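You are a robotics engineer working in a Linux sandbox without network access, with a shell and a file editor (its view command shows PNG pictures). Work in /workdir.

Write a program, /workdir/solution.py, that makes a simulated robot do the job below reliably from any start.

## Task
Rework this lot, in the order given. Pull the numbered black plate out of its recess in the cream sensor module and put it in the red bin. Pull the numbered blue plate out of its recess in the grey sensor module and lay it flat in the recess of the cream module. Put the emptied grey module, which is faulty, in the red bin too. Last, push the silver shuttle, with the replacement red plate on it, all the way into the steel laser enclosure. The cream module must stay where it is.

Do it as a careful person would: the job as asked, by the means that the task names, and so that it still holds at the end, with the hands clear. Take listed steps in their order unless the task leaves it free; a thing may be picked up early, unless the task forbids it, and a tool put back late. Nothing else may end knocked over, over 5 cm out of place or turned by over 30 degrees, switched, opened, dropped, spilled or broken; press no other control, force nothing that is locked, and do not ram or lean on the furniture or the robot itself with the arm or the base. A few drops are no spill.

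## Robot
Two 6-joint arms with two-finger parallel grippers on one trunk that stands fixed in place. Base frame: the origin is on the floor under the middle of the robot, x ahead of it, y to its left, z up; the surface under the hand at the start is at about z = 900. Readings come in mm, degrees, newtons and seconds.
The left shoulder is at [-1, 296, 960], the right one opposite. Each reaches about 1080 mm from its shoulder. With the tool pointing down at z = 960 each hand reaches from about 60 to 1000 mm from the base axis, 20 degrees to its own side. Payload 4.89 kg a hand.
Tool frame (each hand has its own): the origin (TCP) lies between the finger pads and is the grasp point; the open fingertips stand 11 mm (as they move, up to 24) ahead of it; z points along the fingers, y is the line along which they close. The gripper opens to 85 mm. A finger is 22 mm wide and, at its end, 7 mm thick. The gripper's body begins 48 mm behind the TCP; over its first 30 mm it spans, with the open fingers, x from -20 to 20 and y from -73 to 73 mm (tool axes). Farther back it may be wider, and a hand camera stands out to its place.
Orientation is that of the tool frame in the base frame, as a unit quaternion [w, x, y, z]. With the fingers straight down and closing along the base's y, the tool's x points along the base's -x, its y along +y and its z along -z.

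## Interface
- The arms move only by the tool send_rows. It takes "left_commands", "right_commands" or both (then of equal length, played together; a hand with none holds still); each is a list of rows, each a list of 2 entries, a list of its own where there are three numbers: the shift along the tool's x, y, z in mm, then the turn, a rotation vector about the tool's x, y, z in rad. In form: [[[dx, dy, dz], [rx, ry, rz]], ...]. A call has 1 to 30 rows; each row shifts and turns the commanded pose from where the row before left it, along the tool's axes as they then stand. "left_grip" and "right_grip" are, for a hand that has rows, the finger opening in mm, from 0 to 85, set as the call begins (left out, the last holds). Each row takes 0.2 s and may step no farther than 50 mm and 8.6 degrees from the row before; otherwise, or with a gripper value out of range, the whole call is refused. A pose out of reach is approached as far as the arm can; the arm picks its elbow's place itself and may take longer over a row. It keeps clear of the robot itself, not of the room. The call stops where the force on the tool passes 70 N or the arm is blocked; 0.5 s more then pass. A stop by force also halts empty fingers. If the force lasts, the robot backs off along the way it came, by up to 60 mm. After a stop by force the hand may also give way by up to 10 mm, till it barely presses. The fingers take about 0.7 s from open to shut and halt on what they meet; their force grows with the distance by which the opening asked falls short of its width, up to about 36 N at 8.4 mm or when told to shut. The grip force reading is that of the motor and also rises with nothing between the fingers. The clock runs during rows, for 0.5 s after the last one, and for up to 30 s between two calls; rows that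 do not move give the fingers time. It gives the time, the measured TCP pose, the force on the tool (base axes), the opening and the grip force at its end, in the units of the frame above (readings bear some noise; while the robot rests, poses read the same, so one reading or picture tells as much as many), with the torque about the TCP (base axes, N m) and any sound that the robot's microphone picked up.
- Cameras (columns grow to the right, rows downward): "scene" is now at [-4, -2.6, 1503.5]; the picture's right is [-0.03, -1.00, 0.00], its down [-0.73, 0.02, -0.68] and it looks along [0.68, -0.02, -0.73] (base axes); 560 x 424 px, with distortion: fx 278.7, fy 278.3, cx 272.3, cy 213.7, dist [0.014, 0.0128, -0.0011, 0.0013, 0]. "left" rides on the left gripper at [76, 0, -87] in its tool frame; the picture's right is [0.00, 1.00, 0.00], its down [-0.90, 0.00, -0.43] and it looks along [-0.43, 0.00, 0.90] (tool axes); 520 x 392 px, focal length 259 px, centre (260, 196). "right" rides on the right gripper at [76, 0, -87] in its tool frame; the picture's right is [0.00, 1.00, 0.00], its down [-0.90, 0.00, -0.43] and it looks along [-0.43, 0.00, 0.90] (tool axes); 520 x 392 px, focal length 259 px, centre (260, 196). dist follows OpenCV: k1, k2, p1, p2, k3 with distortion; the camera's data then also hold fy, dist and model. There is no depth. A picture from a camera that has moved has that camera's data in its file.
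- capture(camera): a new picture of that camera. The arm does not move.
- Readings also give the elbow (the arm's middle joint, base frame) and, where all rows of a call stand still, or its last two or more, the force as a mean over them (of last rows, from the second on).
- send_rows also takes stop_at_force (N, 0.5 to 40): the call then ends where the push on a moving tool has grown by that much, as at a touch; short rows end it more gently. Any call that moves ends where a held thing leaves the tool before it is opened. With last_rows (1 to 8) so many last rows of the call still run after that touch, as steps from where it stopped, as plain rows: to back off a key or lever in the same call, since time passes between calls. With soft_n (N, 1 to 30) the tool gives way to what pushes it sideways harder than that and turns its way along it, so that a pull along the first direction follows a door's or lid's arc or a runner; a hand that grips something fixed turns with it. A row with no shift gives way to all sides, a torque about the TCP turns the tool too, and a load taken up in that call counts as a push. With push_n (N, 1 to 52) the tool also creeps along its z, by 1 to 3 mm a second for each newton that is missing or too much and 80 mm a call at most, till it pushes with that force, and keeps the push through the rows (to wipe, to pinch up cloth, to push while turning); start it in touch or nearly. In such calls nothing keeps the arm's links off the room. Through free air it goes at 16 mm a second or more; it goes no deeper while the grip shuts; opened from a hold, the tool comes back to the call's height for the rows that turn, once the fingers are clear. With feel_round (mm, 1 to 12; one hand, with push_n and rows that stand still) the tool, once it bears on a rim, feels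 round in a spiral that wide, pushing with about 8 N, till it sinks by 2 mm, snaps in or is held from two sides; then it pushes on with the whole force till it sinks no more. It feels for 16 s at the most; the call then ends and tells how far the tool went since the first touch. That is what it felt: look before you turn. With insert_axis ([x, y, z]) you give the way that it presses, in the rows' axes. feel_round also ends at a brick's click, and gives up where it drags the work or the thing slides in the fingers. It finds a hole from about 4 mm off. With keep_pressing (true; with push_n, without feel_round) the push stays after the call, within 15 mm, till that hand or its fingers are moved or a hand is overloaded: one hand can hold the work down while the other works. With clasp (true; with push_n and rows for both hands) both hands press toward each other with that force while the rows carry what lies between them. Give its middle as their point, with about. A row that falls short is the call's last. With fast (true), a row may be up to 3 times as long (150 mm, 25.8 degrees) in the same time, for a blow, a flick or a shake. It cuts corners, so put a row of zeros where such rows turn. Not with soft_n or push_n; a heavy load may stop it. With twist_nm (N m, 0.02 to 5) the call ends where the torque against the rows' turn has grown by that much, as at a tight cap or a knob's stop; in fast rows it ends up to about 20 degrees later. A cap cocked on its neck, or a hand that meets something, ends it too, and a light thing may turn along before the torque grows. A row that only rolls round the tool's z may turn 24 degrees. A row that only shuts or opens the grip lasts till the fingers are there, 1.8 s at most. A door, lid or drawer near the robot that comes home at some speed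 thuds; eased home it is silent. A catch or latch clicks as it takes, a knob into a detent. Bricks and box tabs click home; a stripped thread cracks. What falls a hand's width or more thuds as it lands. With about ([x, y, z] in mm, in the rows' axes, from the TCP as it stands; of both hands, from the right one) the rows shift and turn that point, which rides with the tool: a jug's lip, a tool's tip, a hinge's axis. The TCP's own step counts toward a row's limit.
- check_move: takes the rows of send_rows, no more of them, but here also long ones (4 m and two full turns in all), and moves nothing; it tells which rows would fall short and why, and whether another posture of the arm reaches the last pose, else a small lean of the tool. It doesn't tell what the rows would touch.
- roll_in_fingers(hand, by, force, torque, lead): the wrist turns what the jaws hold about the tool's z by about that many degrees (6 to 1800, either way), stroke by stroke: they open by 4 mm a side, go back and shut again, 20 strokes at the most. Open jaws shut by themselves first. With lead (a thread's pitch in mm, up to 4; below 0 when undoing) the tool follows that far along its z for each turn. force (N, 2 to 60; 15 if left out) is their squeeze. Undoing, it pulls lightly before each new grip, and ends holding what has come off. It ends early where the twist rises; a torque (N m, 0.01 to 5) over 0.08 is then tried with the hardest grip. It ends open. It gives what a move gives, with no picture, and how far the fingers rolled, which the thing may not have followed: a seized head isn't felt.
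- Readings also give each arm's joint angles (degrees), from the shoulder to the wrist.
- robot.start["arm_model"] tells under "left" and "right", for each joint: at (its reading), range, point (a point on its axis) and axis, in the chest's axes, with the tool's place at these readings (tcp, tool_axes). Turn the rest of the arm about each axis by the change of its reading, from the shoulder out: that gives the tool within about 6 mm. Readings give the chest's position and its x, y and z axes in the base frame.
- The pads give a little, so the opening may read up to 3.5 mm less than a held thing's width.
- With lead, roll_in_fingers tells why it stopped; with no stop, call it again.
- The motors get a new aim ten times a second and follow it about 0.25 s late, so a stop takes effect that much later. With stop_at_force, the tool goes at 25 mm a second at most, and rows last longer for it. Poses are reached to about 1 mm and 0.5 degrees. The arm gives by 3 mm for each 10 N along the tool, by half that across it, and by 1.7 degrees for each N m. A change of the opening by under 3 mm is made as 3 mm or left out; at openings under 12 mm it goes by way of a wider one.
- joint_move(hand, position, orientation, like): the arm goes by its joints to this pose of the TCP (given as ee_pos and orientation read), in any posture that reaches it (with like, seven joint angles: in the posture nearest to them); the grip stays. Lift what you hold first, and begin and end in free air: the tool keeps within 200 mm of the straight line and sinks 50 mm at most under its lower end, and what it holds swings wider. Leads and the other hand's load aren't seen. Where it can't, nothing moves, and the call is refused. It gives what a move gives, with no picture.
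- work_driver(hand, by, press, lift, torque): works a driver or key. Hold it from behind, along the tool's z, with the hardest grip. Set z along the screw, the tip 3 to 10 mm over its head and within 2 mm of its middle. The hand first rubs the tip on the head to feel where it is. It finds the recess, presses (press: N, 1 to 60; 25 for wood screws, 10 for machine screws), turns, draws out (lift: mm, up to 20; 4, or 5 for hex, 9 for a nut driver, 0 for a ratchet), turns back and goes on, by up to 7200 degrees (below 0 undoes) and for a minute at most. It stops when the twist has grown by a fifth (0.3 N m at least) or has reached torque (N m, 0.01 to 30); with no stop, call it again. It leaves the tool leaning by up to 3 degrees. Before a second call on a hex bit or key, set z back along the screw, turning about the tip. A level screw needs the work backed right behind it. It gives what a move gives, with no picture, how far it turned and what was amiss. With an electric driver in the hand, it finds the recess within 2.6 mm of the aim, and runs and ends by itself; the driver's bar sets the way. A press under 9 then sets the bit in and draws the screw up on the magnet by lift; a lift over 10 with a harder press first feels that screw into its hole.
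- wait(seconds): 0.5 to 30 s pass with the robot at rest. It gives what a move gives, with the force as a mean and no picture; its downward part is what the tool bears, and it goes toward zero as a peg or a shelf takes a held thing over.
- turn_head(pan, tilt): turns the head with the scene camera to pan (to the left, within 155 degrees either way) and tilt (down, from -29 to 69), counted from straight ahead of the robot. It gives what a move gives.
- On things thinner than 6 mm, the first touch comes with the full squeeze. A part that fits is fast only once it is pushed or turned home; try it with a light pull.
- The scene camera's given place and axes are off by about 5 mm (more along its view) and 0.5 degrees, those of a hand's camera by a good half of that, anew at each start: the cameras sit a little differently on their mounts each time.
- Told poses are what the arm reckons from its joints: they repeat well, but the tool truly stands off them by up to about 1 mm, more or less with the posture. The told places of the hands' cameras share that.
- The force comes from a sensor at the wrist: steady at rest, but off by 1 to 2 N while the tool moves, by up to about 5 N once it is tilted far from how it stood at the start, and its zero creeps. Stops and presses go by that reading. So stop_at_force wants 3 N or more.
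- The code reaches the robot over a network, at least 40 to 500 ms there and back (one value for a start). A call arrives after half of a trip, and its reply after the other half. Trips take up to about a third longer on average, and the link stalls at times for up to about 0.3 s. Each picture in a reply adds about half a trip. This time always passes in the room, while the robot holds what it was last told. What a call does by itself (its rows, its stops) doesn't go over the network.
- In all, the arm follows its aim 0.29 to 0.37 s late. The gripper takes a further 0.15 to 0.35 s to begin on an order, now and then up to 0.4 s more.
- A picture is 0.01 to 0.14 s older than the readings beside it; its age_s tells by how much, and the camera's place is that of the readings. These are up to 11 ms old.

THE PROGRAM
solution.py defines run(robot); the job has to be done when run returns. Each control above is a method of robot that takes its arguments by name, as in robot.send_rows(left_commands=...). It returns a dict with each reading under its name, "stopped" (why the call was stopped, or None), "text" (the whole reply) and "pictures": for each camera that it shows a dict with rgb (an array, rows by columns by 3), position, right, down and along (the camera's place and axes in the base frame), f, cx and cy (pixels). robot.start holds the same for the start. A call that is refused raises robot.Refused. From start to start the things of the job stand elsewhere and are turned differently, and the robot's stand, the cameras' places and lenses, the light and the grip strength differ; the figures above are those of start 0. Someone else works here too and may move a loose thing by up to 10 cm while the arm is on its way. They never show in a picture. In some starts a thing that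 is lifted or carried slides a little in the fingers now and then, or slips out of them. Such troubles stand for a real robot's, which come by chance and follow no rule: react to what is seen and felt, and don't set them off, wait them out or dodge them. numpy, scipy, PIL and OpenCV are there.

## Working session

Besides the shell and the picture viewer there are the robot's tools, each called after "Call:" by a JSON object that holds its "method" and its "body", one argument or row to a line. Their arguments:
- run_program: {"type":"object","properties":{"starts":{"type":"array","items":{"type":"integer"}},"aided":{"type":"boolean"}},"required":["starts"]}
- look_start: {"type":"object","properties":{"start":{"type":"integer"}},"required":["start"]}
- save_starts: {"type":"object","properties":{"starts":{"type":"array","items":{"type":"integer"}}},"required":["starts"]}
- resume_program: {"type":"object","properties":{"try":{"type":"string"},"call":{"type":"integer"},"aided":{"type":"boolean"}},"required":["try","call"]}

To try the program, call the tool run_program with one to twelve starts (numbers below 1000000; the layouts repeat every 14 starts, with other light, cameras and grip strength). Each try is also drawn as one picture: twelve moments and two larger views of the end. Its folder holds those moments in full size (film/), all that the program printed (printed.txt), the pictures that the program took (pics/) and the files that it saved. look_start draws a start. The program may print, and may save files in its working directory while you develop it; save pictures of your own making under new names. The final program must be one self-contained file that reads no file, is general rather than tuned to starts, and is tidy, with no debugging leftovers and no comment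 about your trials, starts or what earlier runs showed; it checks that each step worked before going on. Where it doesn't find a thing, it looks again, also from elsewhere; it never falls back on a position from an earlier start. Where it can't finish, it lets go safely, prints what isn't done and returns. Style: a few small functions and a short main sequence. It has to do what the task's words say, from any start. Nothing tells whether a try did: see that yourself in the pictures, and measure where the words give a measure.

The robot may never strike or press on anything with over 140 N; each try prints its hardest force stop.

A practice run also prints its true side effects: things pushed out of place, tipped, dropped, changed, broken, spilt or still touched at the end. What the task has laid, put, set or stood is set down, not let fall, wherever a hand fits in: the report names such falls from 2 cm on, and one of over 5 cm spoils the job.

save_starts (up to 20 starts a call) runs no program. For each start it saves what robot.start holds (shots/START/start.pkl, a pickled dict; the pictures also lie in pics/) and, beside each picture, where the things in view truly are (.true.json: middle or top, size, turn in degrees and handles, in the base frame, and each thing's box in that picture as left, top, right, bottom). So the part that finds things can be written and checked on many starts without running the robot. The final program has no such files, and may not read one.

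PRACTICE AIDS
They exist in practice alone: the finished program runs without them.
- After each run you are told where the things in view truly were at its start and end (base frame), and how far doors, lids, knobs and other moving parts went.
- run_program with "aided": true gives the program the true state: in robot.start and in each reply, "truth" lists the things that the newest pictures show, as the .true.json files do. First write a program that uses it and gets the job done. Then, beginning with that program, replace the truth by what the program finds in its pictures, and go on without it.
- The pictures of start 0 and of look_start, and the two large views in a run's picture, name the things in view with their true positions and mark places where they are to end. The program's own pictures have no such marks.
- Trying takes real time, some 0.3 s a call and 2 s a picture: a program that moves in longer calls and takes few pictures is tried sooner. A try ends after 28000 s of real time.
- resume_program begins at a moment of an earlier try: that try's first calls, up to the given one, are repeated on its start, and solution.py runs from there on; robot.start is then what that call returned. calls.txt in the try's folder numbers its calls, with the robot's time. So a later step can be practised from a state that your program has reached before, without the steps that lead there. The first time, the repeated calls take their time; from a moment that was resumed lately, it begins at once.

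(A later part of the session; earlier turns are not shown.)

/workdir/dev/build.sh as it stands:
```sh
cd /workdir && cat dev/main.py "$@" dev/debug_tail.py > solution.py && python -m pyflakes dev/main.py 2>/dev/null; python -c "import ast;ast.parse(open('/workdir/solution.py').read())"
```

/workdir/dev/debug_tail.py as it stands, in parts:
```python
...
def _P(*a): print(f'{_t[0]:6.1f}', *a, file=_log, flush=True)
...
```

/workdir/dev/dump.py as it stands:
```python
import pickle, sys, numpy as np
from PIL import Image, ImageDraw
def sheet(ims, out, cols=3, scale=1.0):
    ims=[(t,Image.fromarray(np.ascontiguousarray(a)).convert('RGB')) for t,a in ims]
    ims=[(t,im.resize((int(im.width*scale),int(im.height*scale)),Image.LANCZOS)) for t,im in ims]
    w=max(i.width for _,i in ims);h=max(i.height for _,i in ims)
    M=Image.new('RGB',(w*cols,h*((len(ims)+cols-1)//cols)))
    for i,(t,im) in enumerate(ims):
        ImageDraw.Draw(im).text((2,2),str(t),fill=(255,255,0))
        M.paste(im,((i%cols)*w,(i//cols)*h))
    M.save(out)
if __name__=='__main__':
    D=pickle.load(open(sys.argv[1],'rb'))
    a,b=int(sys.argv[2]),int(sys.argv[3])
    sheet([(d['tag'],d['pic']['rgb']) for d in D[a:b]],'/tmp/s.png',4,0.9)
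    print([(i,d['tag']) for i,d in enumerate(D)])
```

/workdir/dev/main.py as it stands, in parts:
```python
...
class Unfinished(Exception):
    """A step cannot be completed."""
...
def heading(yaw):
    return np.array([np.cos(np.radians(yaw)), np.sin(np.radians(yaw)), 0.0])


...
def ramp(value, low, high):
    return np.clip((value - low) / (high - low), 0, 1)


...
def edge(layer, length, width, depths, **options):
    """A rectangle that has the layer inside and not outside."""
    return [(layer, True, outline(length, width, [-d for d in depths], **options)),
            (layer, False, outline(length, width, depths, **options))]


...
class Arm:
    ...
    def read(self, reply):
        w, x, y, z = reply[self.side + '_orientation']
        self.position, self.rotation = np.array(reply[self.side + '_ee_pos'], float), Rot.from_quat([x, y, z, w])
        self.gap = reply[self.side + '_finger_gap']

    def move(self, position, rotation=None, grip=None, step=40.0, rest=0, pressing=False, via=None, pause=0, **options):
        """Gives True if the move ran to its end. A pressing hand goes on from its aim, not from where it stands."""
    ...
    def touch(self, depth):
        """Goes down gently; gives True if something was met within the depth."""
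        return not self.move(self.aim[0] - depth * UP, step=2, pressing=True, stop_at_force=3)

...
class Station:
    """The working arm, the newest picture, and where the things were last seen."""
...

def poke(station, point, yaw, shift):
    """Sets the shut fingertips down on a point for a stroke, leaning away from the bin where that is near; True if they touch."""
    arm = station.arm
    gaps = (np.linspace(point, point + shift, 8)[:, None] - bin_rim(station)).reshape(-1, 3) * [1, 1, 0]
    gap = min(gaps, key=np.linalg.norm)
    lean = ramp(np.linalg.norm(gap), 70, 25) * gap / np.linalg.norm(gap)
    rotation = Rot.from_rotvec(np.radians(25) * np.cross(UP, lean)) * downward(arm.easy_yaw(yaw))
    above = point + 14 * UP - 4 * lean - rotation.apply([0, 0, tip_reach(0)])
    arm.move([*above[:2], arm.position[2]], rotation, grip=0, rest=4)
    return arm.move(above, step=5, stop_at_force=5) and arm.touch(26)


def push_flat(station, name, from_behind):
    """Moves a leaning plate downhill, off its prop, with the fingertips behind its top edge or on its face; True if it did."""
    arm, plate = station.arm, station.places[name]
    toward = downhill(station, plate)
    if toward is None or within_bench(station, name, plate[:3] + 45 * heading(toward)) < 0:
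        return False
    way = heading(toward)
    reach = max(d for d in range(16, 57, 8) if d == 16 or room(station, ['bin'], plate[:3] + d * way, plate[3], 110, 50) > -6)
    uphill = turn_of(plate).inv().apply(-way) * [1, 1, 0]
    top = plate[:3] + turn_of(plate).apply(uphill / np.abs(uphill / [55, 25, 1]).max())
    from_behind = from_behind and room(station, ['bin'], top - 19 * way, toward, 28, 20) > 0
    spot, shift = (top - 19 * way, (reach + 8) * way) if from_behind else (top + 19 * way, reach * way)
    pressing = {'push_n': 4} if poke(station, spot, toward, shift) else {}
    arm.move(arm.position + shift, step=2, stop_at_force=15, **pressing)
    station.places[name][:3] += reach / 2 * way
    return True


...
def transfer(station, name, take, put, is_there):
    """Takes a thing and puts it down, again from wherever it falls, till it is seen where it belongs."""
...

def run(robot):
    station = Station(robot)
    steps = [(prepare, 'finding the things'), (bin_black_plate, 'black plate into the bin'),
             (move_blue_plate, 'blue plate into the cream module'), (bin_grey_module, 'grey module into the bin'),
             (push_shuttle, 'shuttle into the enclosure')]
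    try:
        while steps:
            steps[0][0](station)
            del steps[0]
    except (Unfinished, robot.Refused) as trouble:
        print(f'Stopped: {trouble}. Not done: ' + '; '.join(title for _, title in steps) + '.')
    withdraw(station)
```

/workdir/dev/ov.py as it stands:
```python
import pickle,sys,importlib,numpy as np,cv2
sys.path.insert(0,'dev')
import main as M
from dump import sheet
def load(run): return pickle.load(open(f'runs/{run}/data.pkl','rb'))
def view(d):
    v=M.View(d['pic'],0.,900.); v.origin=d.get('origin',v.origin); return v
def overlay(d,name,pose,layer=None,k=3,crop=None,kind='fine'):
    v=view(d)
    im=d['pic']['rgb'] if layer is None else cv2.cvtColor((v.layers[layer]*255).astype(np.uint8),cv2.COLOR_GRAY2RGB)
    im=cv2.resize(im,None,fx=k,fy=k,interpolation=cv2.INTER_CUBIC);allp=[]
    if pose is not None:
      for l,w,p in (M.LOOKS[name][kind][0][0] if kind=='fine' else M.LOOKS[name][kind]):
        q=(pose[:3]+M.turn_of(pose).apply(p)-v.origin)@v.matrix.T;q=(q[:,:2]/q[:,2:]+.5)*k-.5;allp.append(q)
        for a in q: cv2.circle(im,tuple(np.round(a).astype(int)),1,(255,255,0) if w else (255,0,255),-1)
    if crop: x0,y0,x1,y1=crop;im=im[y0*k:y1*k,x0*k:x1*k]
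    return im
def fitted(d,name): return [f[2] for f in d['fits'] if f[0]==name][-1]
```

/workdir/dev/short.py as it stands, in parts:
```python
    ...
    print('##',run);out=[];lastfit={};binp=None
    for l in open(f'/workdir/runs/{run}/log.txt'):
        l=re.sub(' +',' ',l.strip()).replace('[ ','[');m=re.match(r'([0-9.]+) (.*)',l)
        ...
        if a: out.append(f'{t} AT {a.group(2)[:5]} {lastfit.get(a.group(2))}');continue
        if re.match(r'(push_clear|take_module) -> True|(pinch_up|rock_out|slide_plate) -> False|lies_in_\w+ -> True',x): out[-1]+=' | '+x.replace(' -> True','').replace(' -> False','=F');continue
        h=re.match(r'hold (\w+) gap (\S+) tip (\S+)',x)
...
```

Call:
{"method": "run_program", "body": {
  "starts": [147,148,149,150,151,153],
  "aided": true
}}

```text
start 147: the program ran to its end; ended at 623 s after 286 calls; force stops 0; side effects: marked plate was let fall 4 cm into its place; picture: runs/036_start147/film.png
truly, at the start (base frame, mm): marked plate middle [475.0, 301.0, 923.0], turned -90.0 degrees; reject bin middle [702.0, 280.0, 945.0], turned 167.0 degrees; marked plate middle [640.0, 80.0, 925.0], turned -90.0 degrees; recess of the cream module top [475.0, 301.0, 922.0], turned -90.0 degrees; sensor module middle [640.0, 80.0, 913.0], turned -90.0 degrees; marking shuttle middle [661.0, -184.0, 948.0], slid to 150.0 (shut 0.0, open 150.0); sensor module middle [475.0, 301.0, 911.0], turned -90.0 degrees; right lid screw of the cream module middle [475.0, 237.0, 928.0], turned to 0.0 degrees (shut 0.0, open 1800.0); left lid screw of the cream module middle [475.0, 365.0, 928.0], turned to 0.0 degrees (shut 0.0, open 1800.0); laser shutter middle [664.0, -281.0, 1098.0], slid to 99.2 (shut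 0.0, open 100.0); blank plate middle [660.0, -220.0, 955.0], turned -90.0 degrees
truly, at the end (base frame, mm): marked plate middle [532.0, 289.0, 910.0], turned -89.0 degrees; reject bin middle [639.0, 285.0, 945.0], turned 166.0 degrees; marked plate middle [640.0, 80.0, 925.0], turned -90.0 degrees; recess of the cream module top [477.0, 301.0, 922.0], turned -90.0 degrees; sensor module middle [640.0, 80.0, 913.0], turned -90.0 degrees; marking shuttle middle [661.0, -184.0, 948.0], slid to 150.0 (shut 0.0, open 150.0); sensor module middle [477.0, 301.0, 911.0], turned -90.0 degrees; right lid screw of the cream module middle [477.0, 237.0, 928.0], turned to 0.0 degrees (shut 0.0, open 1800.0); right lid screw of the grey module middle [640.0, 16.0, 930.0], turned to 0.0 degrees (shut 0.0, open 1800.0); left lid screw of the cream module middle [477.0, 365.0, 928.0], turned to 0.0 degrees (shut 0.0, open 1800.0); laser shutter middle [664.0, -281.0, 1098.0], slid to 99.2 (shut 0.0, open 100.0)
truly, parts that move: marking shuttle slides from 0 (shut) to 150 (open) mm: 150 at the start, 150 to 150 on the way, 150 at the end; right lid screw of the cream module turns from 0 (shut) to 1800 (open) degrees: 0 at the start, 0 to 0 on the way, 0 at the end; left lid screw of the cream module turns from 0 (shut) to 1800 (open) degrees: 0 at the start, 0 to 0 on the way, 0 at the end; laser shutter slides from 0 (shut) to 100 (open) mm: 99.2 at the start, 99.2 to 99.2 on the way, 99.2 at the end; left lid screw of the grey module turns from 0 (shut) to 1800 (open) degrees: 0 at the start, 0 to 0 on the way, 0 at the end; right lid screw of the grey module turns from 0 (shut) to 1800 (open) degrees: 0 at the start, 0 to 0 on the way, 0 at the end
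Stopped: the black plate could not be put in its place. Not done: black plate into the bin; blue plate into the cream module; grey module into the bin; shuttle into the enclosure.

start 148: the program ran to its end; ended at 374 s after 155 calls; force stops 0; side effects: none; picture: runs/036_start148/film.png
truly, at the start (base frame, mm): marked plate middle [425.0, 251.0, 923.0], turned -90.0 degrees; reject bin middle [619.0, 240.0, 945.0], turned -41.0 degrees; marked plate middle [590.0, 30.0, 925.0], turned -90.0 degrees; recess of the cream module top [425.0, 251.0, 922.0], turned -90.0 degrees; sensor module middle [590.0, 30.0, 913.0], turned -90.0 degrees; marking shuttle middle [611.0, -234.0, 948.0], slid to 150.0 (shut 0.0, open 150.0); sensor module middle [425.0, 251.0, 911.0], turned -90.0 degrees; laser shutter middle [614.0, -331.0, 1098.0], slid to 99.2 (shut 0.0, open 100.0); blank plate middle [610.0, -270.0, 955.0], turned -90.0 degrees
truly, at the end (base frame, mm): marked plate middle [471.0, 314.0, 921.0], turned -50.0 degrees; reject bin middle [619.0, 240.0, 945.0], turned -41.0 degrees; marked plate middle [590.0, 30.0, 925.0], turned -90.0 degrees; recess of the cream module top [423.0, 249.0, 922.0], turned -90.0 degrees; sensor module middle [590.0, 30.0, 913.0], turned -90.0 degrees; marking shuttle middle [611.0, -234.0, 948.0], slid to 150.0 (shut 0.0, open 150.0); sensor module middle [423.0, 249.0, 911.0], turned -90.0 degrees; left lid screw of the cream module middle [423.0, 313.0, 928.0], turned to 0.0 degrees (shut 0.0, open 1800.0); laser shutter middle [614.0, -331.0, 1098.0], slid to 99.2 (shut 0.0, open 100.0); electric screwdriver middle [875.0, -19.0, 1102.0], turned -90.0 degrees
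truly, parts that move: marking shuttle slides from 0 (shut) to 150 (open) mm: 150 at the start, 150 to 150 on the way, 150 at the end; laser shutter slides from 0 (shut) to 100 (open) mm: 99.2 at the start, 99.2 to 99.2 on the way, 99.2 at the end; right lid screw of the cream module turns from 0 (shut) to 1800 (open) degrees: 0 at the start, 0 to 0 on the way, 0 at the end; left lid screw of the cream module turns from 0 (shut) to 1800 (open) degrees: 0 at the start, 0 to 0 on the way, 0 at the end; left lid screw of the grey module turns from 0 (shut) to 1800 (open) degrees: 0 at the start, 0 to 0 on the way, 0 at the end
Stopped: the black plate was not found. Not done: black plate into the bin; blue plate into the cream module; grey module into the bin; shuttle into the enclosure.

start 149: the program ran to its end; ended at 145 s after 73 calls; force stops 0; side effects: marked was dropped, not set down; marked doesn't lie flat; picture: runs/036_start149/film.png
truly, at the start (base frame, mm): marked plate middle [425.0, 251.0, 923.0], turned -90.0 degrees; reject bin middle [633.0, 259.0, 945.0], turned -103.0 degrees; marked plate middle [590.0, 30.0, 925.0], turned -90.0 degrees; recess of the cream module top [425.0, 251.0, 922.0], turned -90.0 degrees; sensor module middle [590.0, 30.0, 913.0], turned -90.0 degrees; marking shuttle middle [611.0, -234.0, 948.0], slid to 150.0 (shut 0.0, open 150.0); sensor module middle [425.0, 251.0, 911.0], turned -90.0 degrees; laser shutter middle [614.0, -331.0, 1098.0], slid to 99.2 (shut 0.0, open 100.0); blank plate middle [610.0, -270.0, 955.0], turned -90.0 degrees
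truly, at the end (base frame, mm): marked plate middle [447.0, 249.0, 923.0], turned -90.0 degrees; reject bin middle [633.0, 259.0, 945.0], turned -103.0 degrees; marked plate middle [481.0, 210.0, 910.0], turned -95.0 degrees; recess of the cream module top [425.0, 251.0, 922.0], turned -90.0 degrees; sensor module middle [590.0, 30.0, 913.0], turned -90.0 degrees; marking shuttle middle [611.0, -234.0, 948.0], slid to 150.0 (shut 0.0, open 150.0); sensor module middle [425.0, 251.0, 911.0], turned -90.0 degrees; right lid screw of the cream module middle [425.0, 187.0, 928.0], turned to 0.0 degrees (shut 0.0, open 1800.0); left lid screw of the grey module middle [590.0, 94.0, 930.0], turned to 0.0 degrees (shut 0.0, open 1800.0); right lid screw of the grey module middle [590.0, -34.0, 930.0], turned to 0.0 degrees (shut 0.0, open 1800.0); left lid screw of the cream module middle [425.0, 315.0, 928.0], turned to 0.0 degrees (shut 0.0, open 1800.0); laser shutter middle [614.0, -331.0, 1098.0], slid to 99.2 (shut 0.0, open 100.0); electric screwdriver middle [875.0, -19.0, 1102.0], turned -90.0 degrees
truly, parts that move: marking shuttle slides from 0 (shut) to 150 (open) mm: 150 at the start, 150 to 150 on the way, 150 at the end; laser shutter slides from 0 (shut) to 100 (open) mm: 99.2 at the start, 99.2 to 99.2 on the way, 99.2 at the end; right lid screw of the cream module turns from 0 (shut) to 1800 (open) degrees: 0 at the start, 0 to 0 on the way, 0 at the end; left lid screw of the cream module turns from 0 (shut) to 1800 (open) degrees: 0 at the start, 0 to 0 on the way, 0 at the end; right lid screw of the grey module turns from 0 (shut) to 1800 (open) degrees: 0 at the start, 0 to 0 on the way, 0 at the end; left lid screw of the grey module turns from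 0 (shut) to 1800 (open) degrees: 0 at the start, 0 to 0 on the way, 0 at the end
Stopped: the blue plate was not found. Not done: blue plate into the cream module; grey module into the bin; shuttle into the enclosure.

start 150: the program ran to its end; ended at 402 s after 164 calls; force stops 0; side effects: marked doesn't lie flat; picture: runs/036_start150/film.png
truly, at the start (base frame, mm): marked plate middle [425.0, 251.0, 923.0], turned -90.0 degrees; reject bin middle [740.0, 219.0, 945.0], turned 103.0 degrees; marked plate middle [590.0, 30.0, 925.0], turned -90.0 degrees; recess of the cream module top [425.0, 251.0, 922.0], turned -90.0 degrees; sensor module middle [590.0, 30.0, 913.0], turned -90.0 degrees; marking shuttle middle [611.0, -234.0, 948.0], slid to 150.0 (shut 0.0, open 150.0); sensor module middle [425.0, 251.0, 911.0], turned -90.0 degrees; right lid screw of the cream module middle [425.0, 187.0, 928.0], turned to 0.0 degrees (shut 0.0, open 1800.0); laser shutter middle [614.0, -331.0, 1098.0], slid to 99.2 (shut 0.0, open 100.0); blank plate middle [610.0, -270.0, 955.0], turned -90.0 degrees
truly, at the end (base frame, mm): marked plate middle [532.0, 253.0, 904.0], turned -88.0 degrees; reject bin middle [740.0, 219.0, 945.0], turned 103.0 degrees; marked plate middle [498.0, 212.0, 906.0], turned -88.0 degrees; recess of the cream module top [425.0, 251.0, 922.0], turned -90.0 degrees; sensor module middle [590.0, 30.0, 913.0], turned -90.0 degrees; marking shuttle middle [611.0, -234.0, 948.0], slid to 150.0 (shut 0.0, open 150.0); sensor module middle [425.0, 251.0, 911.0], turned -90.0 degrees; right lid screw of the cream module middle [425.0, 187.0, 928.0], turned to 0.0 degrees (shut 0.0, open 1800.0); left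 lid screw of the grey module middle [590.0, 94.0, 930.0], turned to 0.0 degrees (shut 0.0, open 1800.0); right lid screw of the grey module middle [591.0, -34.0, 930.0], turned to 0.0 degrees (shut 0.0, open 1800.0); left lid screw of the cream module middle [425.0, 315.0, 928.0], turned to 0.0 degrees (shut 0.0, open 1800.0); laser shutter middle [614.0, -331.0, 1098.0], slid to 99.2 (shut 0.0, open 100.0); electric screwdriver middle [875.0, -19.0, 1102.0], turned -90.0 degrees
truly, parts that move: marking shuttle slides from 0 (shut) to 150 (open) mm: 150 at the start, 150 to 150 on the way, 150 at the end; right lid screw of the cream module turns from 0 (shut) to 1800 (open) degrees: 0 at the start, 0 to 0 on the way, 0 at the end; laser shutter slides from 0 (shut) to 100 (open) mm: 99.2 at the start, 99.2 to 99.2 on the way, 99.2 at the end; left lid screw of the cream module turns from 0 (shut) to 1800 (open) degrees: 0 at the start, 0 to 0 on the way, 0 at the end; left lid screw of the grey module turns from 0 (shut) to 1800 (open) degrees: 0 at the start, 0 to 0 on the way, 0 at the end; right lid screw of the grey module turns from 0 (shut) to 1800 (open) degrees: 0 at the start, 0 to 0 on the way, 0 at the end
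Stopped: the blue plate was not found. Not done: blue plate into the cream module; grey module into the bin; shuttle into the enclosure.

start 151: the program ran to its end; ended at 828 s after 348 calls; force stops 0; side effects: marked plate was let fall 3 cm into its place; picture: runs/036_start151/film.png
truly, at the start (base frame, mm): marked plate middle [425.0, 201.0, 923.0], turned -90.0 degrees; reject bin middle [757.0, 157.0, 945.0], turned -142.0 degrees; marked plate middle [590.0, -20.0, 925.0], turned -90.0 degrees; recess of the cream module top [425.0, 201.0, 922.0], turned -90.0 degrees; sensor module middle [590.0, -20.0, 913.0], turned -90.0 degrees; marking shuttle middle [611.0, -284.0, 948.0], slid to 150.0 (shut 0.0, open 150.0); sensor module middle [425.0, 201.0, 911.0], turned -90.0 degrees; right lid screw of the cream module middle [425.0, 137.0, 928.0], turned to 0.0 degrees (shut 0.0, open 1800.0); laser shutter middle [614.0, -381.0, 1098.0], slid to 99.2 (shut 0.0, open 100.0); left lid screw of the cream module middle [425.0, 265.0, 928.0], turned to 0.0 degrees (shut 0.0, open 1800.0); blank plate middle [610.0, -320.0, 955.0], turned -90.0 degrees
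truly, at the end (base frame, mm): marked plate middle [496.0, 201.0, 906.0], turned -91.0 degrees; reject bin middle [757.0, 157.0, 945.0], turned -142.0 degrees; marked plate middle [590.0, -20.0, 925.0], turned -90.0 degrees; recess of the cream module top [426.0, 200.0, 922.0], turned -90.0 degrees; sensor module middle [590.0, -20.0, 913.0], turned -90.0 degrees; marking shuttle middle [611.0, -284.0, 948.0], slid to 150.0 (shut 0.0, open 150.0); sensor module middle [426.0, 200.0, 911.0], turned -90.0 degrees; right lid screw of the cream module middle [426.0, 136.0, 928.0], turned to 0.0 degrees (shut 0.0, open 1800.0); left lid screw of the grey module middle [590.0, 44.0, 930.0], turned to 0.0 degrees (shut 0.0, open 1800.0); left lid screw of the cream module middle [426.0, 264.0, 928.0], turned to 0.0 degrees (shut 0.0, open 1800.0); right lid screw of the grey module middle [590.0, -84.0, 930.0], turned to 0.0 degrees (shut 0.0, open 1800.0); laser shutter middle [614.0, -381.0, 1098.0], slid to 99.2 (shut 0.0, open 100.0)
truly, parts that move: marking shuttle slides from 0 (shut) to 150 (open) mm: 150 at the start, 150 to 150 on the way, 150 at the end; right lid screw of the cream module turns from 0 (shut) to 1800 (open) degrees: 0 at the start, 0 to 0 on the way, 0 at the end; laser shutter slides from 0 (shut) to 100 (open) mm: 99.2 at the start, 99.2 to 99.2 on the way, 99.2 at the end; left lid screw of the cream module turns from 0 (shut) to 1800 (open) degrees: 0 at the start, 0 to 0 on the way, 0 at the end; left lid screw of the grey module turns from 0 (shut) to 1800 (open) degrees: 0 at the start, 0 to 0 on the way, 0 at the end; right lid screw of the grey module turns from 0 (shut) to 1800 (open) degrees: 0 at the start, 0 to 0 on the way, 0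 at the end
Stopped: the black plate could not be put in its place. Not done: black plate into the bin; blue plate into the cream module; grey module into the bin; shuttle into the enclosure.

start 153: the program ran to its end; ended at 425 s after 203 calls; force stops 0; side effects: marked was dropped, not set down; picture: runs/036_start153/film.png
truly, at the start (base frame, mm): marked plate middle [475.0, 251.0, 923.0], turned -90.0 degrees; reject bin middle [641.0, 247.0, 945.0], turned 71.0 degrees; marked plate middle [640.0, 30.0, 925.0], turned -90.0 degrees; recess of the cream module top [475.0, 251.0, 922.0], turned -90.0 degrees; sensor module middle [640.0, 30.0, 913.0], turned -90.0 degrees; marking shuttle middle [661.0, -234.0, 948.0], slid to 150.0 (shut 0.0, open 150.0); sensor module middle [475.0, 251.0, 911.0], turned -90.0 degrees; laser shutter middle [664.0, -331.0, 1098.0], slid to 99.2 (shut 0.0, open 100.0); blank plate middle [660.0, -270.0, 955.0], turned -90.0 degrees; right lid screw of the cream module middle [475.0, 187.0, 928.0], turned to 0.0 degrees (shut 0.0, open 1800.0)
truly, at the end (base frame, mm): marked plate middle [475.0, 251.0, 923.0], turned -90.0 degrees; reject bin middle [641.0, 247.0, 945.0], turned 71.0 degrees; marked plate middle [566.0, 91.0, 901.0], turned -101.0 degrees; recess of the cream module top [475.0, 251.0, 922.0], turned -90.0 degrees; sensor module middle [640.0, 29.0, 913.0], turned -90.0 degrees; marking shuttle middle [661.0, -234.0, 948.0], slid to 150.0 (shut 0.0, open 150.0); sensor module middle [475.0, 251.0, 911.0], turned -90.0 degrees; right lid screw of the cream module middle [475.0, 187.0, 928.0], turned to 0.0 degrees (shut 0.0, open 1800.0); left lid screw of the grey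 module middle [641.0, 93.0, 930.0], turned to 0.0 degrees (shut 0.0, open 1800.0)
truly, parts that move: marking shuttle slides from 0 (shut) to 150 (open) mm: 150 at the start, 150 to 150 on the way, 150 at the end; laser shutter slides from 0 (shut) to 100 (open) mm: 99.2 at the start, 99.2 to 99.2 on the way, 99.2 at the end; right lid screw of the cream module turns from 0 (shut) to 1800 (open) degrees: 0 at the start, 0 to 0 on the way, 0 at the end; left lid screw of the cream module turns from 0 (shut) to 1800 (open) degrees: 0 at the start, 0 to 0 on the way, 0 at the end; left lid screw of the grey module turns from 0 (shut) to 1800 (open) degrees: 0 at the start, 0 to 0 on the way, 0 at the end; right lid screw of the grey module turns from 0 (shut) to 1800 (open) degrees: 0 at the start, 0 to 0 on the way, 0 at the end
Stopped: done. Not done: blue plate into the cream module; grey module into the bin; shuttle into the enclosure.
```

```bash
cd /workdir && python dev/short.py 036_start{147,148,149,150} | sed 's/ AT black//; s/ AT blue //; s/push_clear/push/; s/pinch_up/pinch/' | cut -c1-150
```

```text
## 036_start147
34 BIN 702,278,256
39 BIN 639,286,255
45 #7 [474, 300, 925, 90] s0.69
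67 #12 [467, 302, 925, -90] s0.65 | h49.9 | DROP [6 21]
103 #17 [532, 289, 912, 90, -1, 22] s0.50 T21 | edge
126 #19 [532, 289, 912, 90, -1, 22] s0.55 T21 | face
149 #21 [532, 289, 911, 90, 0, 21] s0.53 T20 | edge
172 #23 [532, 289, 910, 90, 1, 20] s0.50 T20 | pinch=F
183 #25 [532, 289, 912, 90, 0, 21] s0.50 T20 | edge
206 #27 [532, 289, 911, 90, 0, 21] s0.50 T20 | face
229 #29 [532, 289, 911, 90, -1, 21] s0.51 T20 | edge
251 #31 [532, 289, 911, 90, 0, 21] s0.51 T20 | pinch=F
262 #33 [533, 289, 912, 90, -1, 21] s0.49 T20 | edge
283 #35 [532, 289, 912, 90, -1, 22] s0.50 T20 | face
306 #37 [532, 289, 912, 90, -1, 21] s0.53 T20 | edge
329 #39 [532, 289, 911, 90, 0, 21] s0.53 T20 | pinch=F
339 #41 [533, 289, 912, 90, -1, 21] s0.50 T20 | edge
362 #43 [532, 288, 911, 90, 0, 21] s0.52 T20 | face
385 #45 [532, 288, 911, 90, 0, 21] s0.50 T20 | edge
408 #47 [533, 289, 912, 90, -1, 22] s0.51 T20 | pinch=F
419 #49 [533, 289, 912, 90, -1, 21] s0.50 T20 | edge
442 #51 [532, 289, 911, 90, 0, 21] s0.52 T20 | face
465 #53 [533, 289, 912, 90, -1, 21] s0.53 T20 | edge
487 #55 [532, 288, 911, 90, -1, 21] s0.53 T20 | pinch=F
497 #57 [533, 289, 912, 90, -1, 22] s0.50 T20 | edge
520 #59 [532, 288, 911, 90, -1, 21] s0.50 T20 | face
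543 #61 [532, 288, 911, 90, 0, 21] s0.51 T20 | edge
564 #63 [533, 288, 911, 90, 0, 21] s0.51 T20 | pinch=F
575 #65 [532, 288, 912, 90, -1, 21] s0.50 T20 | edge
596 #67 [533, 289, 912, 90, -1, 21] s0.53 T20 | face
619 #69 [533, 288, 911, 90, 0, 21] s0.52 T20
619 withdraw
## 036_start148
35 BIN 618,240,49
43 #6 [424, 252, 924, 90] s0.69
80 #11 [416, 251, 924, -90] s0.73 | h50.1 | DROP [33 -4]
128 #15 [420, 216, 930, -50, -3, -4] s0.71 T6 | h50.1 | DROP [-80 38]
165 #17 [473, 337, 923, -84, 2, -48] s0.45 T47 | edge
199 #20 [517, 342, 900, -84] s0.94 T180 | h50.1 | DROP [-53 -1]
237 #22 [421, 310, 937, 98, -10, 1] s0.87 T172 | pitched | h50.1 | DROP [-46 34]
277 #25 [469, 309, 922, -28, 17, -9] s0.91 T162 | pitched | h4.8!920.7 | pinch=F
308 #28 [469, 313, 924, -45, 5, -42] s0.81 T139 | h6.0!922.4 | pinch=F
370 withdraw
## 036_start149
33 BIN 632,260,347
37 #4 [589, 31, 926, 90] s0.65
58 #8 [582, 32, 927, -90] s0.65 | h50.2 | SLIP [462 187 1045]
89 #12 [481, 211, 912, 85, 0, 22] s0.47 T22 | edge
140 withdraw
## 036_start150
36 BIN 738,219,194
48 #7 [590, 30, 926, 90] s0.64
73 #11 [583, 30, 926, -90] s0.66 | h49.5 | DROP [-139 -102]
113 #14 [487, 172, 914, -94, 3, -20] s0.54 T17 | edge
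145 #17 [494, 170, 903, -98] s0.56 | push
172 #19 [493, 165, 903, -98] s0.58 | push
198 #21 [492, 165, 902, -98] s0.54 | SLIP [492 162 928] | h0.0!908.1 | pinch=F
226 #23 [491, 167, 902, -104] s0.57 | push
261 #26 [528, 324, 902, -107] s0.59 | h50.1 | DROP [-170 -130]
300 #29 [478, 212, 911, -90, -1, -23] s0.50 T23 | edge
333 #32 [485, 212, 912, -89, 2, -19] s0.36 T19 | edge
397 withdraw
```

```bash
cd /workdir && python dev/short.py 036_start{151,153} | sed 's/ AT black//; s/ AT blue //; s/push_clear/push/; s/pinch_up/pinch/' | cut -c1-150
```

```text
## 036_start151
36 BIN 756,158,308
40 #5 [424, 200, 924, 90] s0.65
69 #10 [417, 200, 924, -90] s0.68 | h50.0 | DROP [-15 35]
110 #13 [469, 213, 919, 55, 11, 15] s0.66 T18 | edge
146 #16 [496, 193, 909, 84, 0, 17] s0.46 T17 | edge
178 #19 [500, 192, 902, 88] s0.49 | pinch=F
197 #21 [500, 191, 902, 89] s0.52 | push
223 #23 [508, 284, 902, 88] s0.53 | push
249 #26 [508, 284, 901, 88] s0.49 | h50.0 | SLIP [508 280 1045]
278 #29 [508, 241, 902, 88] s0.57 | push
303 #31 [515, 282, 902, 88] s0.53 | h50.0 | DROP [-78 37]
339 #34 [494, 278, 910, 84, -1, 18] s0.49 T17 | edge
371 #37 [501, 276, 902, 89] s0.55 | push
389 #39 [501, 275, 901, 89] s0.50 | h50.0 | DROP [41 -4]
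423 #41 [420, 162, 930, 102, 6, 5] s0.63 T6 | pitched | h50.0 | DROP [68 33]
460 #44 [477, 141, 921, 59, 14, 11] s0.58 T18 | edge
493 #47 [486, 133, 909, 66, 0, 17] s0.48 T17 | edge
525 #50 [491, 130, 906, 65, 1, 10] s0.51 T11 | push
549 #52 [489, 111, 902, 68] s0.52 | push
573 #54 [489, 111, 902, 68] s0.49 | pinch=F
590 #56 [489, 111, 902, 68] s0.52 | push
614 #58 [490, 111, 902, 68] s0.52 | pinch=F
632 #60 [490, 111, 902, 68] s0.52 | push
655 #62 [490, 111, 901, 68] s0.50 | pinch=F
674 #64 [490, 111, 902, 68] s0.50 | push
698 #66 [490, 111, 902, 68, 1, 4] s0.51 | SLIP [487 106 928] | h14.4!908.4 | pinch=F
726 #69 [507, 104, 902, 69] s0.53 | push
751 #71 [522, 144, 901, 69] s0.50 | h50.0 | DROP [-24 42]
791 #73 [466, 222, 919, 55, 11, 15] s0.60 T19 | edge
824 #76 [496, 200, 907, 89, -1, 13] s0.48 T10
824 withdraw
## 036_start153
36 BIN 640,247,160
41 #6 [640, 30, 927, 90] s0.59
62 #10 [648, 30, 927, -90] s0.65 | h49.7 | DROP [-24 -5]
94 #13 [637, 54, 932, -71, 5, 4] s0.65 T5 | h49.9 | SLIP [637 51 976]
116 #15 [635, 56, 932, -71, 5, 0] s0.61 T5 | h49.9 | SLIP [636 66 974]
146 #18 [687, 72, 917, 87, 0, 34] s0.46 T34 | push
171 #21 [702, 73, 903, 80] s0.50 | push
197 #24 [712, 69, 904, 71] s0.52 | push
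221 #26 [716, 81, 904, 71] s0.53 | h49.9 | DROP [-29 -0]
253 #28 [639, 63, 933, 96, -6, 1] s0.60 T6 | h49.9 | DROP [-57 -41]
284 #30 [596, 85, 922, -91, 3, 39] s0.37 T37 | edge
315 #33 [588, 85, 903, 89] s0.54 | push
338 #35 [589, 127, 903, 89] s0.54 | h49.9 | DROP [-63 -84]
371 #37 [556, 93, 903, -102] s0.56 | h49.9 | SLIP [565 88 1045]
398 #39 [567, 91, 904, -101] s0.59 | h49.9 | DROP [0 0 0]
415 withdraw
```

```bash
cd /workdir && for r in $(ls runs | grep -E "^0(1[5-9]|2[0-9])_"); do if [ -f runs/$r/log.txt ] && ! grep -q DROPPED runs/$r/log.txt; then n=$(grep -c "left the tool" runs/$r/log.txt); echo -n "$r:$n "; fi; done; echo; for r in 025_start112 025_start113 025_start114 025_start115 025_start116 025_start117 025_start118 025_start119 025_start120 025_start121 025_start122 025_start123; do python dev/short.py $r | grep -A1 SLIP | sed "s/^/$r /" | cut -c5-150; done
cat > /tmp/v.py <<'E'
import sys; sys.path.insert(0,'dev')
from ov import *
ims=[]
for run,n,name in (('036_start149',14,'blue plate'),('036_start150',34,'blue plate'),('036_start147',19,'black plate'),('036_start148',30,'black plate'),('036_start151',58,'black plate'),('036_start150',21,'blue plate')):
    d=load(run)[n]
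    im=d['pic']['rgb'].copy(); cv2.putText(im,f'{run[-3:]} #{n}',(5,20),0,.7,(255,255,0),2); ims.append(im)
cv2.imwrite('pics/v.png',np.vstack([np.hstack(ims[:3]),np.hstack(ims[3:])])[:,:,::-1])
E
python /tmp/v.py;  grep -E "fit blue" runs/036_start149/log.txt | tail -12 | cut -c1-120
```

```text
015_start13:0 016_start6:1 017_start6:0 018_start6:0 020_start101:0 022_start105:9 023_start105:21 024_start105:14 025_start112:0 025_start113:0 025_start114:0 025_start115:3 025_start116:0 025_start117:0 025_start118:0 025_start119:0 025_start120:0 025_start121:1 025_start122:1 025_start123:4 026_start124:0 026_start125:0 026_start126:0 028_start126:30 029_start127:0 029_start128:1 029_start129:1 029_start130:0 
start115 139 AT blue  #18 [584, 31, 927, -90] s0.61 | SLIP [590 30 1041]
start115 163 AT blue  #21 [507, 30, 909, 92] s0.95 T180 ERR[0, 3, 6]
start115 185 AT blue  #23 [441, 11, 908, 96] s0.97 T180 ERR[0, 2, 6] | SLIP [441 11 1041]
start115 207 AT blue  #25 [438, 34, 908, 96] s0.96 T180 ERR[0, 2, 6] | SLIP [424 252 998]
start115 257 withdraw
start121 155 AT grey  #17 [591, 31, 928, -90] s0.76 | take_module | SLIP [590 31 1043]
start121 170 AT grey  #20 [603, 31, 928, 90] s0.74 | take_module
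start122 41 AT black #6 [425, 251, 926, 90] s0.67 | SLIP [618 236 1044]
start122 72 AT black #10 [574, 239, 901, 96] s0.57 | pinch_up=F
start123 74 AT black #8 [420, 204, 926, -90] s0.70 | SLIP [425 201 1045]
start123 114 AT black #12 [428, 202, 926, -94] s0.65
start123 157 BIN 687,216,309 | SLIP [686 216 968]
start123 171 AT black #18 [680, 222, 906, 46] s0.55 | lies_in_bin
start123 177 AT blue  #19 [591, -20, 926, 90] s0.69 | SLIP [500 100 1044]
start123 214 AT blue  #23 [522, 72, 902, 90] s0.60 | push_clear
start123 --
start123 316 AT grey  #32 [594, -21, 927, -92] s0.78 | take_module | SLIP [594 -21 1008]
start123 331 AT grey  #34 [594, -20, 927, -91] s0.78 | take_module
  86.6   #11 fit blue plate None score 0.73 0.33 
  86.6   #11 fit blue plate [480.9 211.2 912.3  84.8  -0.4  22.0] score 0.54 0.53 0.39 0.13 err [-0.1  1.2 -0.2] yaw -0.
  89.2   #12 fit blue plate None score 0.47 
  89.2   #12 fit blue plate [481.0 211.1 911.9  84.8  -0.3  21.5] score 0.47 0.47 0.47 0.14 err [ 0.0  1.1 -0.6] yaw -0.
 112.3   #14 fit blue plate None score 0.67 0.33 
 112.3   #14 fit blue plate None score 0.68 0.67 0.67 0.49 
 118.9   #16 fit blue plate None score 0.68 0.33 
 118.9   #16 fit blue plate None score 0.68 0.68 0.68 0.43 
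 128.3   #18 fit blue plate None score 0.68 0.32 
 128.3   #18 fit blue plate None score 0.68 0.68 0.68 0.42 
 134.6   #20 fit blue plate None score 0.68 0.31 
 134.6   #20 fit blue plate None score 0.68 0.68 0.68 0.43 
```

View /workdir/pics/v.png

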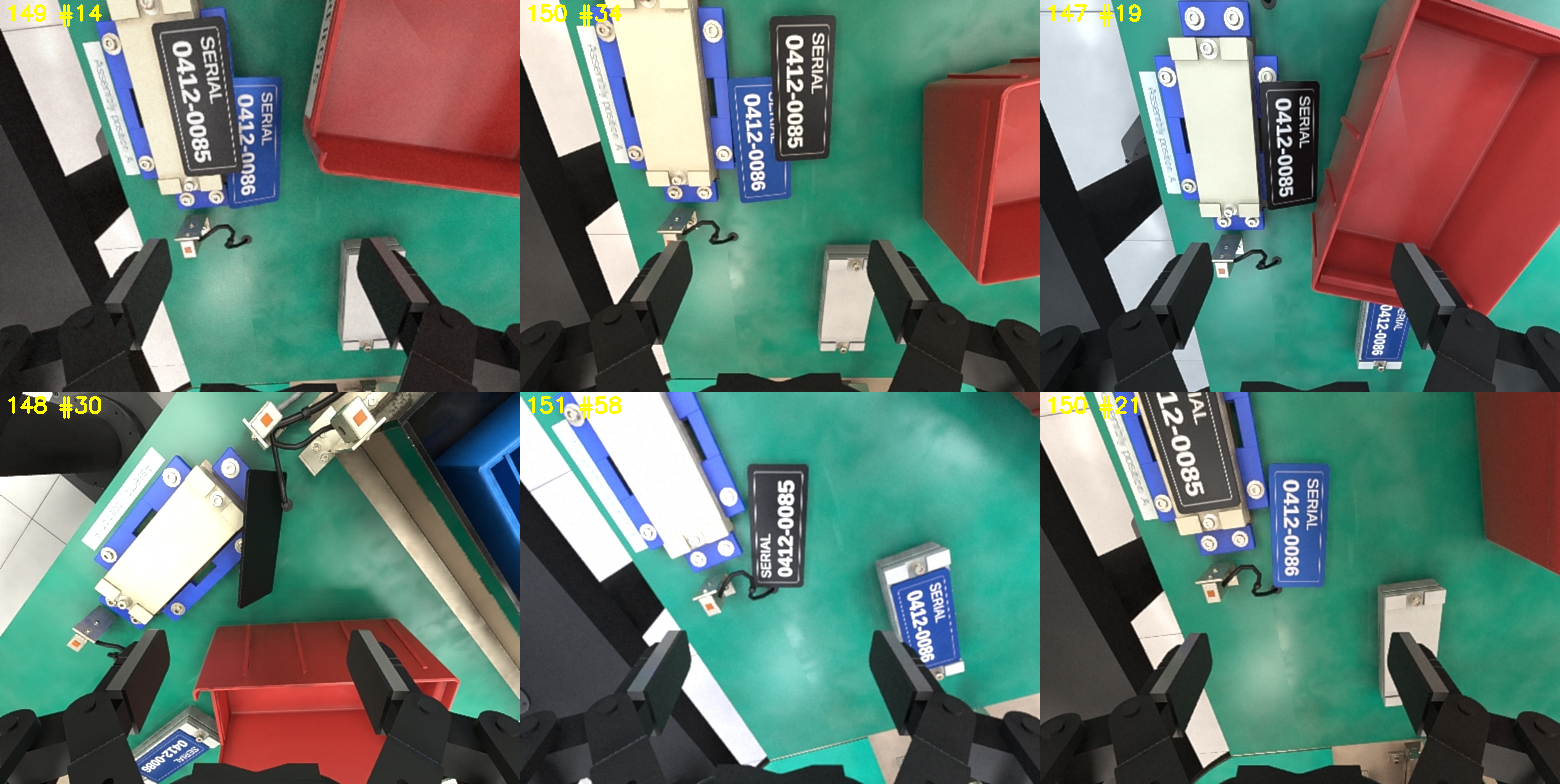

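```bash
cd /workdir && python - <<'E'
s=open('dev/main.py').read()
def rep(a,b):
    global s
    assert s.count(a)==1,(s.count(a),a)
    s=s.replace(a,b)
rep('''def poke(station, point, yaw, shift):
    """Sets the shut fingertips down on a point for a stroke, leaning away from the bin where that is near; True if they touch."""''','''def poke(station, point, yaw, shift, hook=False):
    """Sets the shut fingertips down on a point for a stroke; gives True if they touch.

    The hand leans away from the bin where that is near; elsewhere it can lean into the stroke, so that a corner hooks an edge.
    """''')
rep('''    lean = ramp(np.linalg.norm(gap), 70, 25) * gap / np.linalg.norm(gap)
''','''    distance = np.linalg.norm(gap)
    lean = ramp(distance, 70, 25) * gap / distance + hook * 1.3 * ramp(distance, 45, 95) * heading(yaw)
''')
rep("poke(station, spot, toward, shift) else {}","poke(station, spot, toward, shift, hook=from_behind) else {}")
rep("arm.move(arm.position + shift, step=2, stop_at_force=15, **pressing)","arm.move(arm.position + shift, step=1.5, stop_at_force=15, **pressing)")
open('dev/main.py','w').write(s)
E
cat > dev/mkresume.py <<'E'
# usage: mkresume.py RUN TIME  -> writes dev/x_resume.py that goes on with the transfer of the thing last handled; prints the call number
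import sys,re,pickle,numpy as np
run,t=sys.argv[1],float(sys.argv[2]); L=open(f'/workdir/runs/{run}/log.txt').read()
line=[l for l in L.split('\n') if ' shift ' in l][0]
shift=[float(x) for x in re.search(r'shift \[(.*?)\]',line).group(1).split()]; table=float(re.search(r'table (\S+)',line).group(1))
places={k:[float(x) for x in v.split(',')]+[0,0] for k,v in re.findall(r"'([a-z ]+)': array\(\[(.*?)\]",line)}
last=None
for d in pickle.load(open(f'/workdir/runs/{run}/data.pkl','rb')):
    if d['t']>t+1: break
    for n,g,p in d['fits']:
        if p is not None: places[n]=[round(float(x),1) for x in p]
name=sys.argv[3]
call=[l.split() for l in open(f'/workdir/runs/{run}/calls.txt')]; n=max(int(c[0]) for c in call if float(c[1])<=t+1 and c[3]=='capture')
open('/workdir/dev/x_resume.py','w').write(f'''
def run(robot):
    st = Station(robot); st.camera_shift = np.array({shift}); st.table = {table}
    st.places = {{k: np.array(v, float) for k, v in {places}.items()}}
    def put(station, name):
        _P('=== DROPPED [0 0 0]'); raise Unfinished('done')
    try: transfer(st, '{name}', take_module if 'module' in '{name}' else take_plate, put, lies_in_bin)
    except Unfinished as e: print(e)
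TRIES = {sys.argv[4] if len(sys.argv)>4 else 10}
''')
print('call',n)
E
python dev/mkresume.py 034_start142 610 'black plate' 5; sh dev/build.sh dev/x_resume.py
```

```text
call 264
```

Call:
{"method": "resume_program", "body": {
  "try": "034_start142",
  "call": 264,
  "aided": true
}}

```text
start 142: the program ran to its end; ended at 717 s after 42 calls; force stops 0; side effects: marked is still touched; picture: runs/037_start142/film.png
truly, at the start (base frame, mm): marked plate middle [425.0, 251.0, 923.0], turned -90.0 degrees; reject bin middle [727.0, 149.0, 945.0], turned 176.0 degrees; marked plate middle [590.0, 30.0, 925.0], turned -90.0 degrees; recess of the cream module top [425.0, 251.0, 922.0], turned -90.0 degrees; sensor module middle [590.0, 30.0, 913.0], turned -90.0 degrees; marking shuttle middle [611.0, -234.0, 948.0], slid to 150.0 (shut 0.0, open 150.0); sensor module middle [425.0, 251.0, 911.0], turned -90.0 degrees; laser shutter middle [614.0, -331.0, 1098.0], slid to 99.2 (shut 0.0, open 100.0); blank plate middle [610.0, -270.0, 955.0], turned -90.0 degrees
truly, at the end (base frame, mm): marked plate middle [512.0, 101.0, 930.0], turned -88.0 degrees; reject bin middle [727.0, 149.0, 945.0], turned 176.0 degrees; marked plate middle [590.0, 30.0, 925.0], turned -90.0 degrees; recess of the cream module top [424.0, 249.0, 922.0], turned -90.0 degrees; sensor module middle [590.0, 30.0, 913.0], turned -90.0 degrees; marking shuttle middle [611.0, -234.0, 948.0], slid to 150.0 (shut 0.0, open 150.0); sensor module middle [424.0, 249.0, 911.0], turned -90.0 degrees; left lid screw of the grey module middle [590.0, 94.0, 930.0], turned to 0.0 degrees (shut 0.0, open 1800.0); right lid screw of the cream module middle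 [424.0, 185.0, 928.0], turned to 0.1 degrees (shut 0.0, open 1800.0); right lid screw of the grey module middle [590.0, -34.0, 930.0], turned to 0.0 degrees (shut 0.0, open 1800.0); blank plate middle [610.0, -270.0, 955.0], turned -90.0 degrees; laser shutter middle [614.0, -331.0, 1098.0], slid to 99.2 (shut 0.0, open 100.0); electric screwdriver middle [875.0, -19.0, 1102.0], turned -90.0 degrees
truly, parts that move: marking shuttle slides from 0 (shut) to 150 (open) mm: 150 at the start, 150 to 150 on the way, 150 at the end; laser shutter slides from 0 (shut) to 100 (open) mm: 99.2 at the start, 99.2 to 99.2 on the way, 99.2 at the end; right lid screw of the cream module turns from 0 (shut) to 1800 (open) degrees: 0.1 at the start, 0.1 to 0.1 on the way, 0.1 at the end; left lid screw of the grey module turns from 0 (shut) to 1800 (open) degrees: 0 at the start, 0 to 0 on the way, 0 at the end; right lid screw of the grey module turns from 0 (shut) to 1800 (open) degrees: 0 at the start, 0 to 0 on the way, 0 at the end
done
```

```bash
cd /workdir && python dev/short.py 037_start142; grep -E "stop" runs/037_start142/log.txt | head -4 | cut -c1-150; python - <<'E'
import json,glob
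t=json.load(open(sorted(glob.glob('/workdir/shots/7/pics/*scene*.true.json')+glob.glob('/workdir/shots/7/*scene*.true.json'))[0]))
print([ (x['name'],x.get('centre') or x.get('middle')) for x in (t if isinstance(t,list) else t['things'])])
E
```

```text
## 037_start142
613 BIN 726,150,266
616 AT black #1 [486, 191, 910, -81, 0, -20] s0.53 T20 | edge
650 AT black #4 [499, 193, 901, -90] s0.55 | push_clear
675 AT black #6 [509, 133, 901, -89] s0.69 | push_clear
698 AT black #8 [512, 100, 901, -88] s0.59 | h50.0 | DROP [0 0 0]
 628.4     stop touch  [451.8 186.0 950.8] gap 0.0 F [-0.1, -0.5, 2.3]
 662.9     stop touch  [482.6 264.3 925.4] gap 0.0 F [1.5, 0.3, -0.5]
 687.4     stop touch  [499.6 203.0 923.9] gap 0.0 F [-0.4, -0.1, 1.4]
 710.4     stop touch  [512.2  98.1 920.8] gap 58.0 F [0.4, 0.5, 1.3]
[('marked plate', [475.0, 301.0, 923.0]), ('reject bin', [702.0, 280.0, 945.0]), ('marked plate', [640.0, 80.0, 925.0]), ('recess of the cream module', None), ('sensor module', [640.0, 80.0, 913.0]), ('marking shuttle', [661.0, -184.0, 948.0]), ('sensor module', [475.0, 301.0, 911.0]), ('laser shutter', [664.0, -281.0, 1098.0]), ('right lid screw of the cream module', [475.0, 237.0, 928.0]), ('blank plate', [660.0, -220.0, 955.0])]
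```

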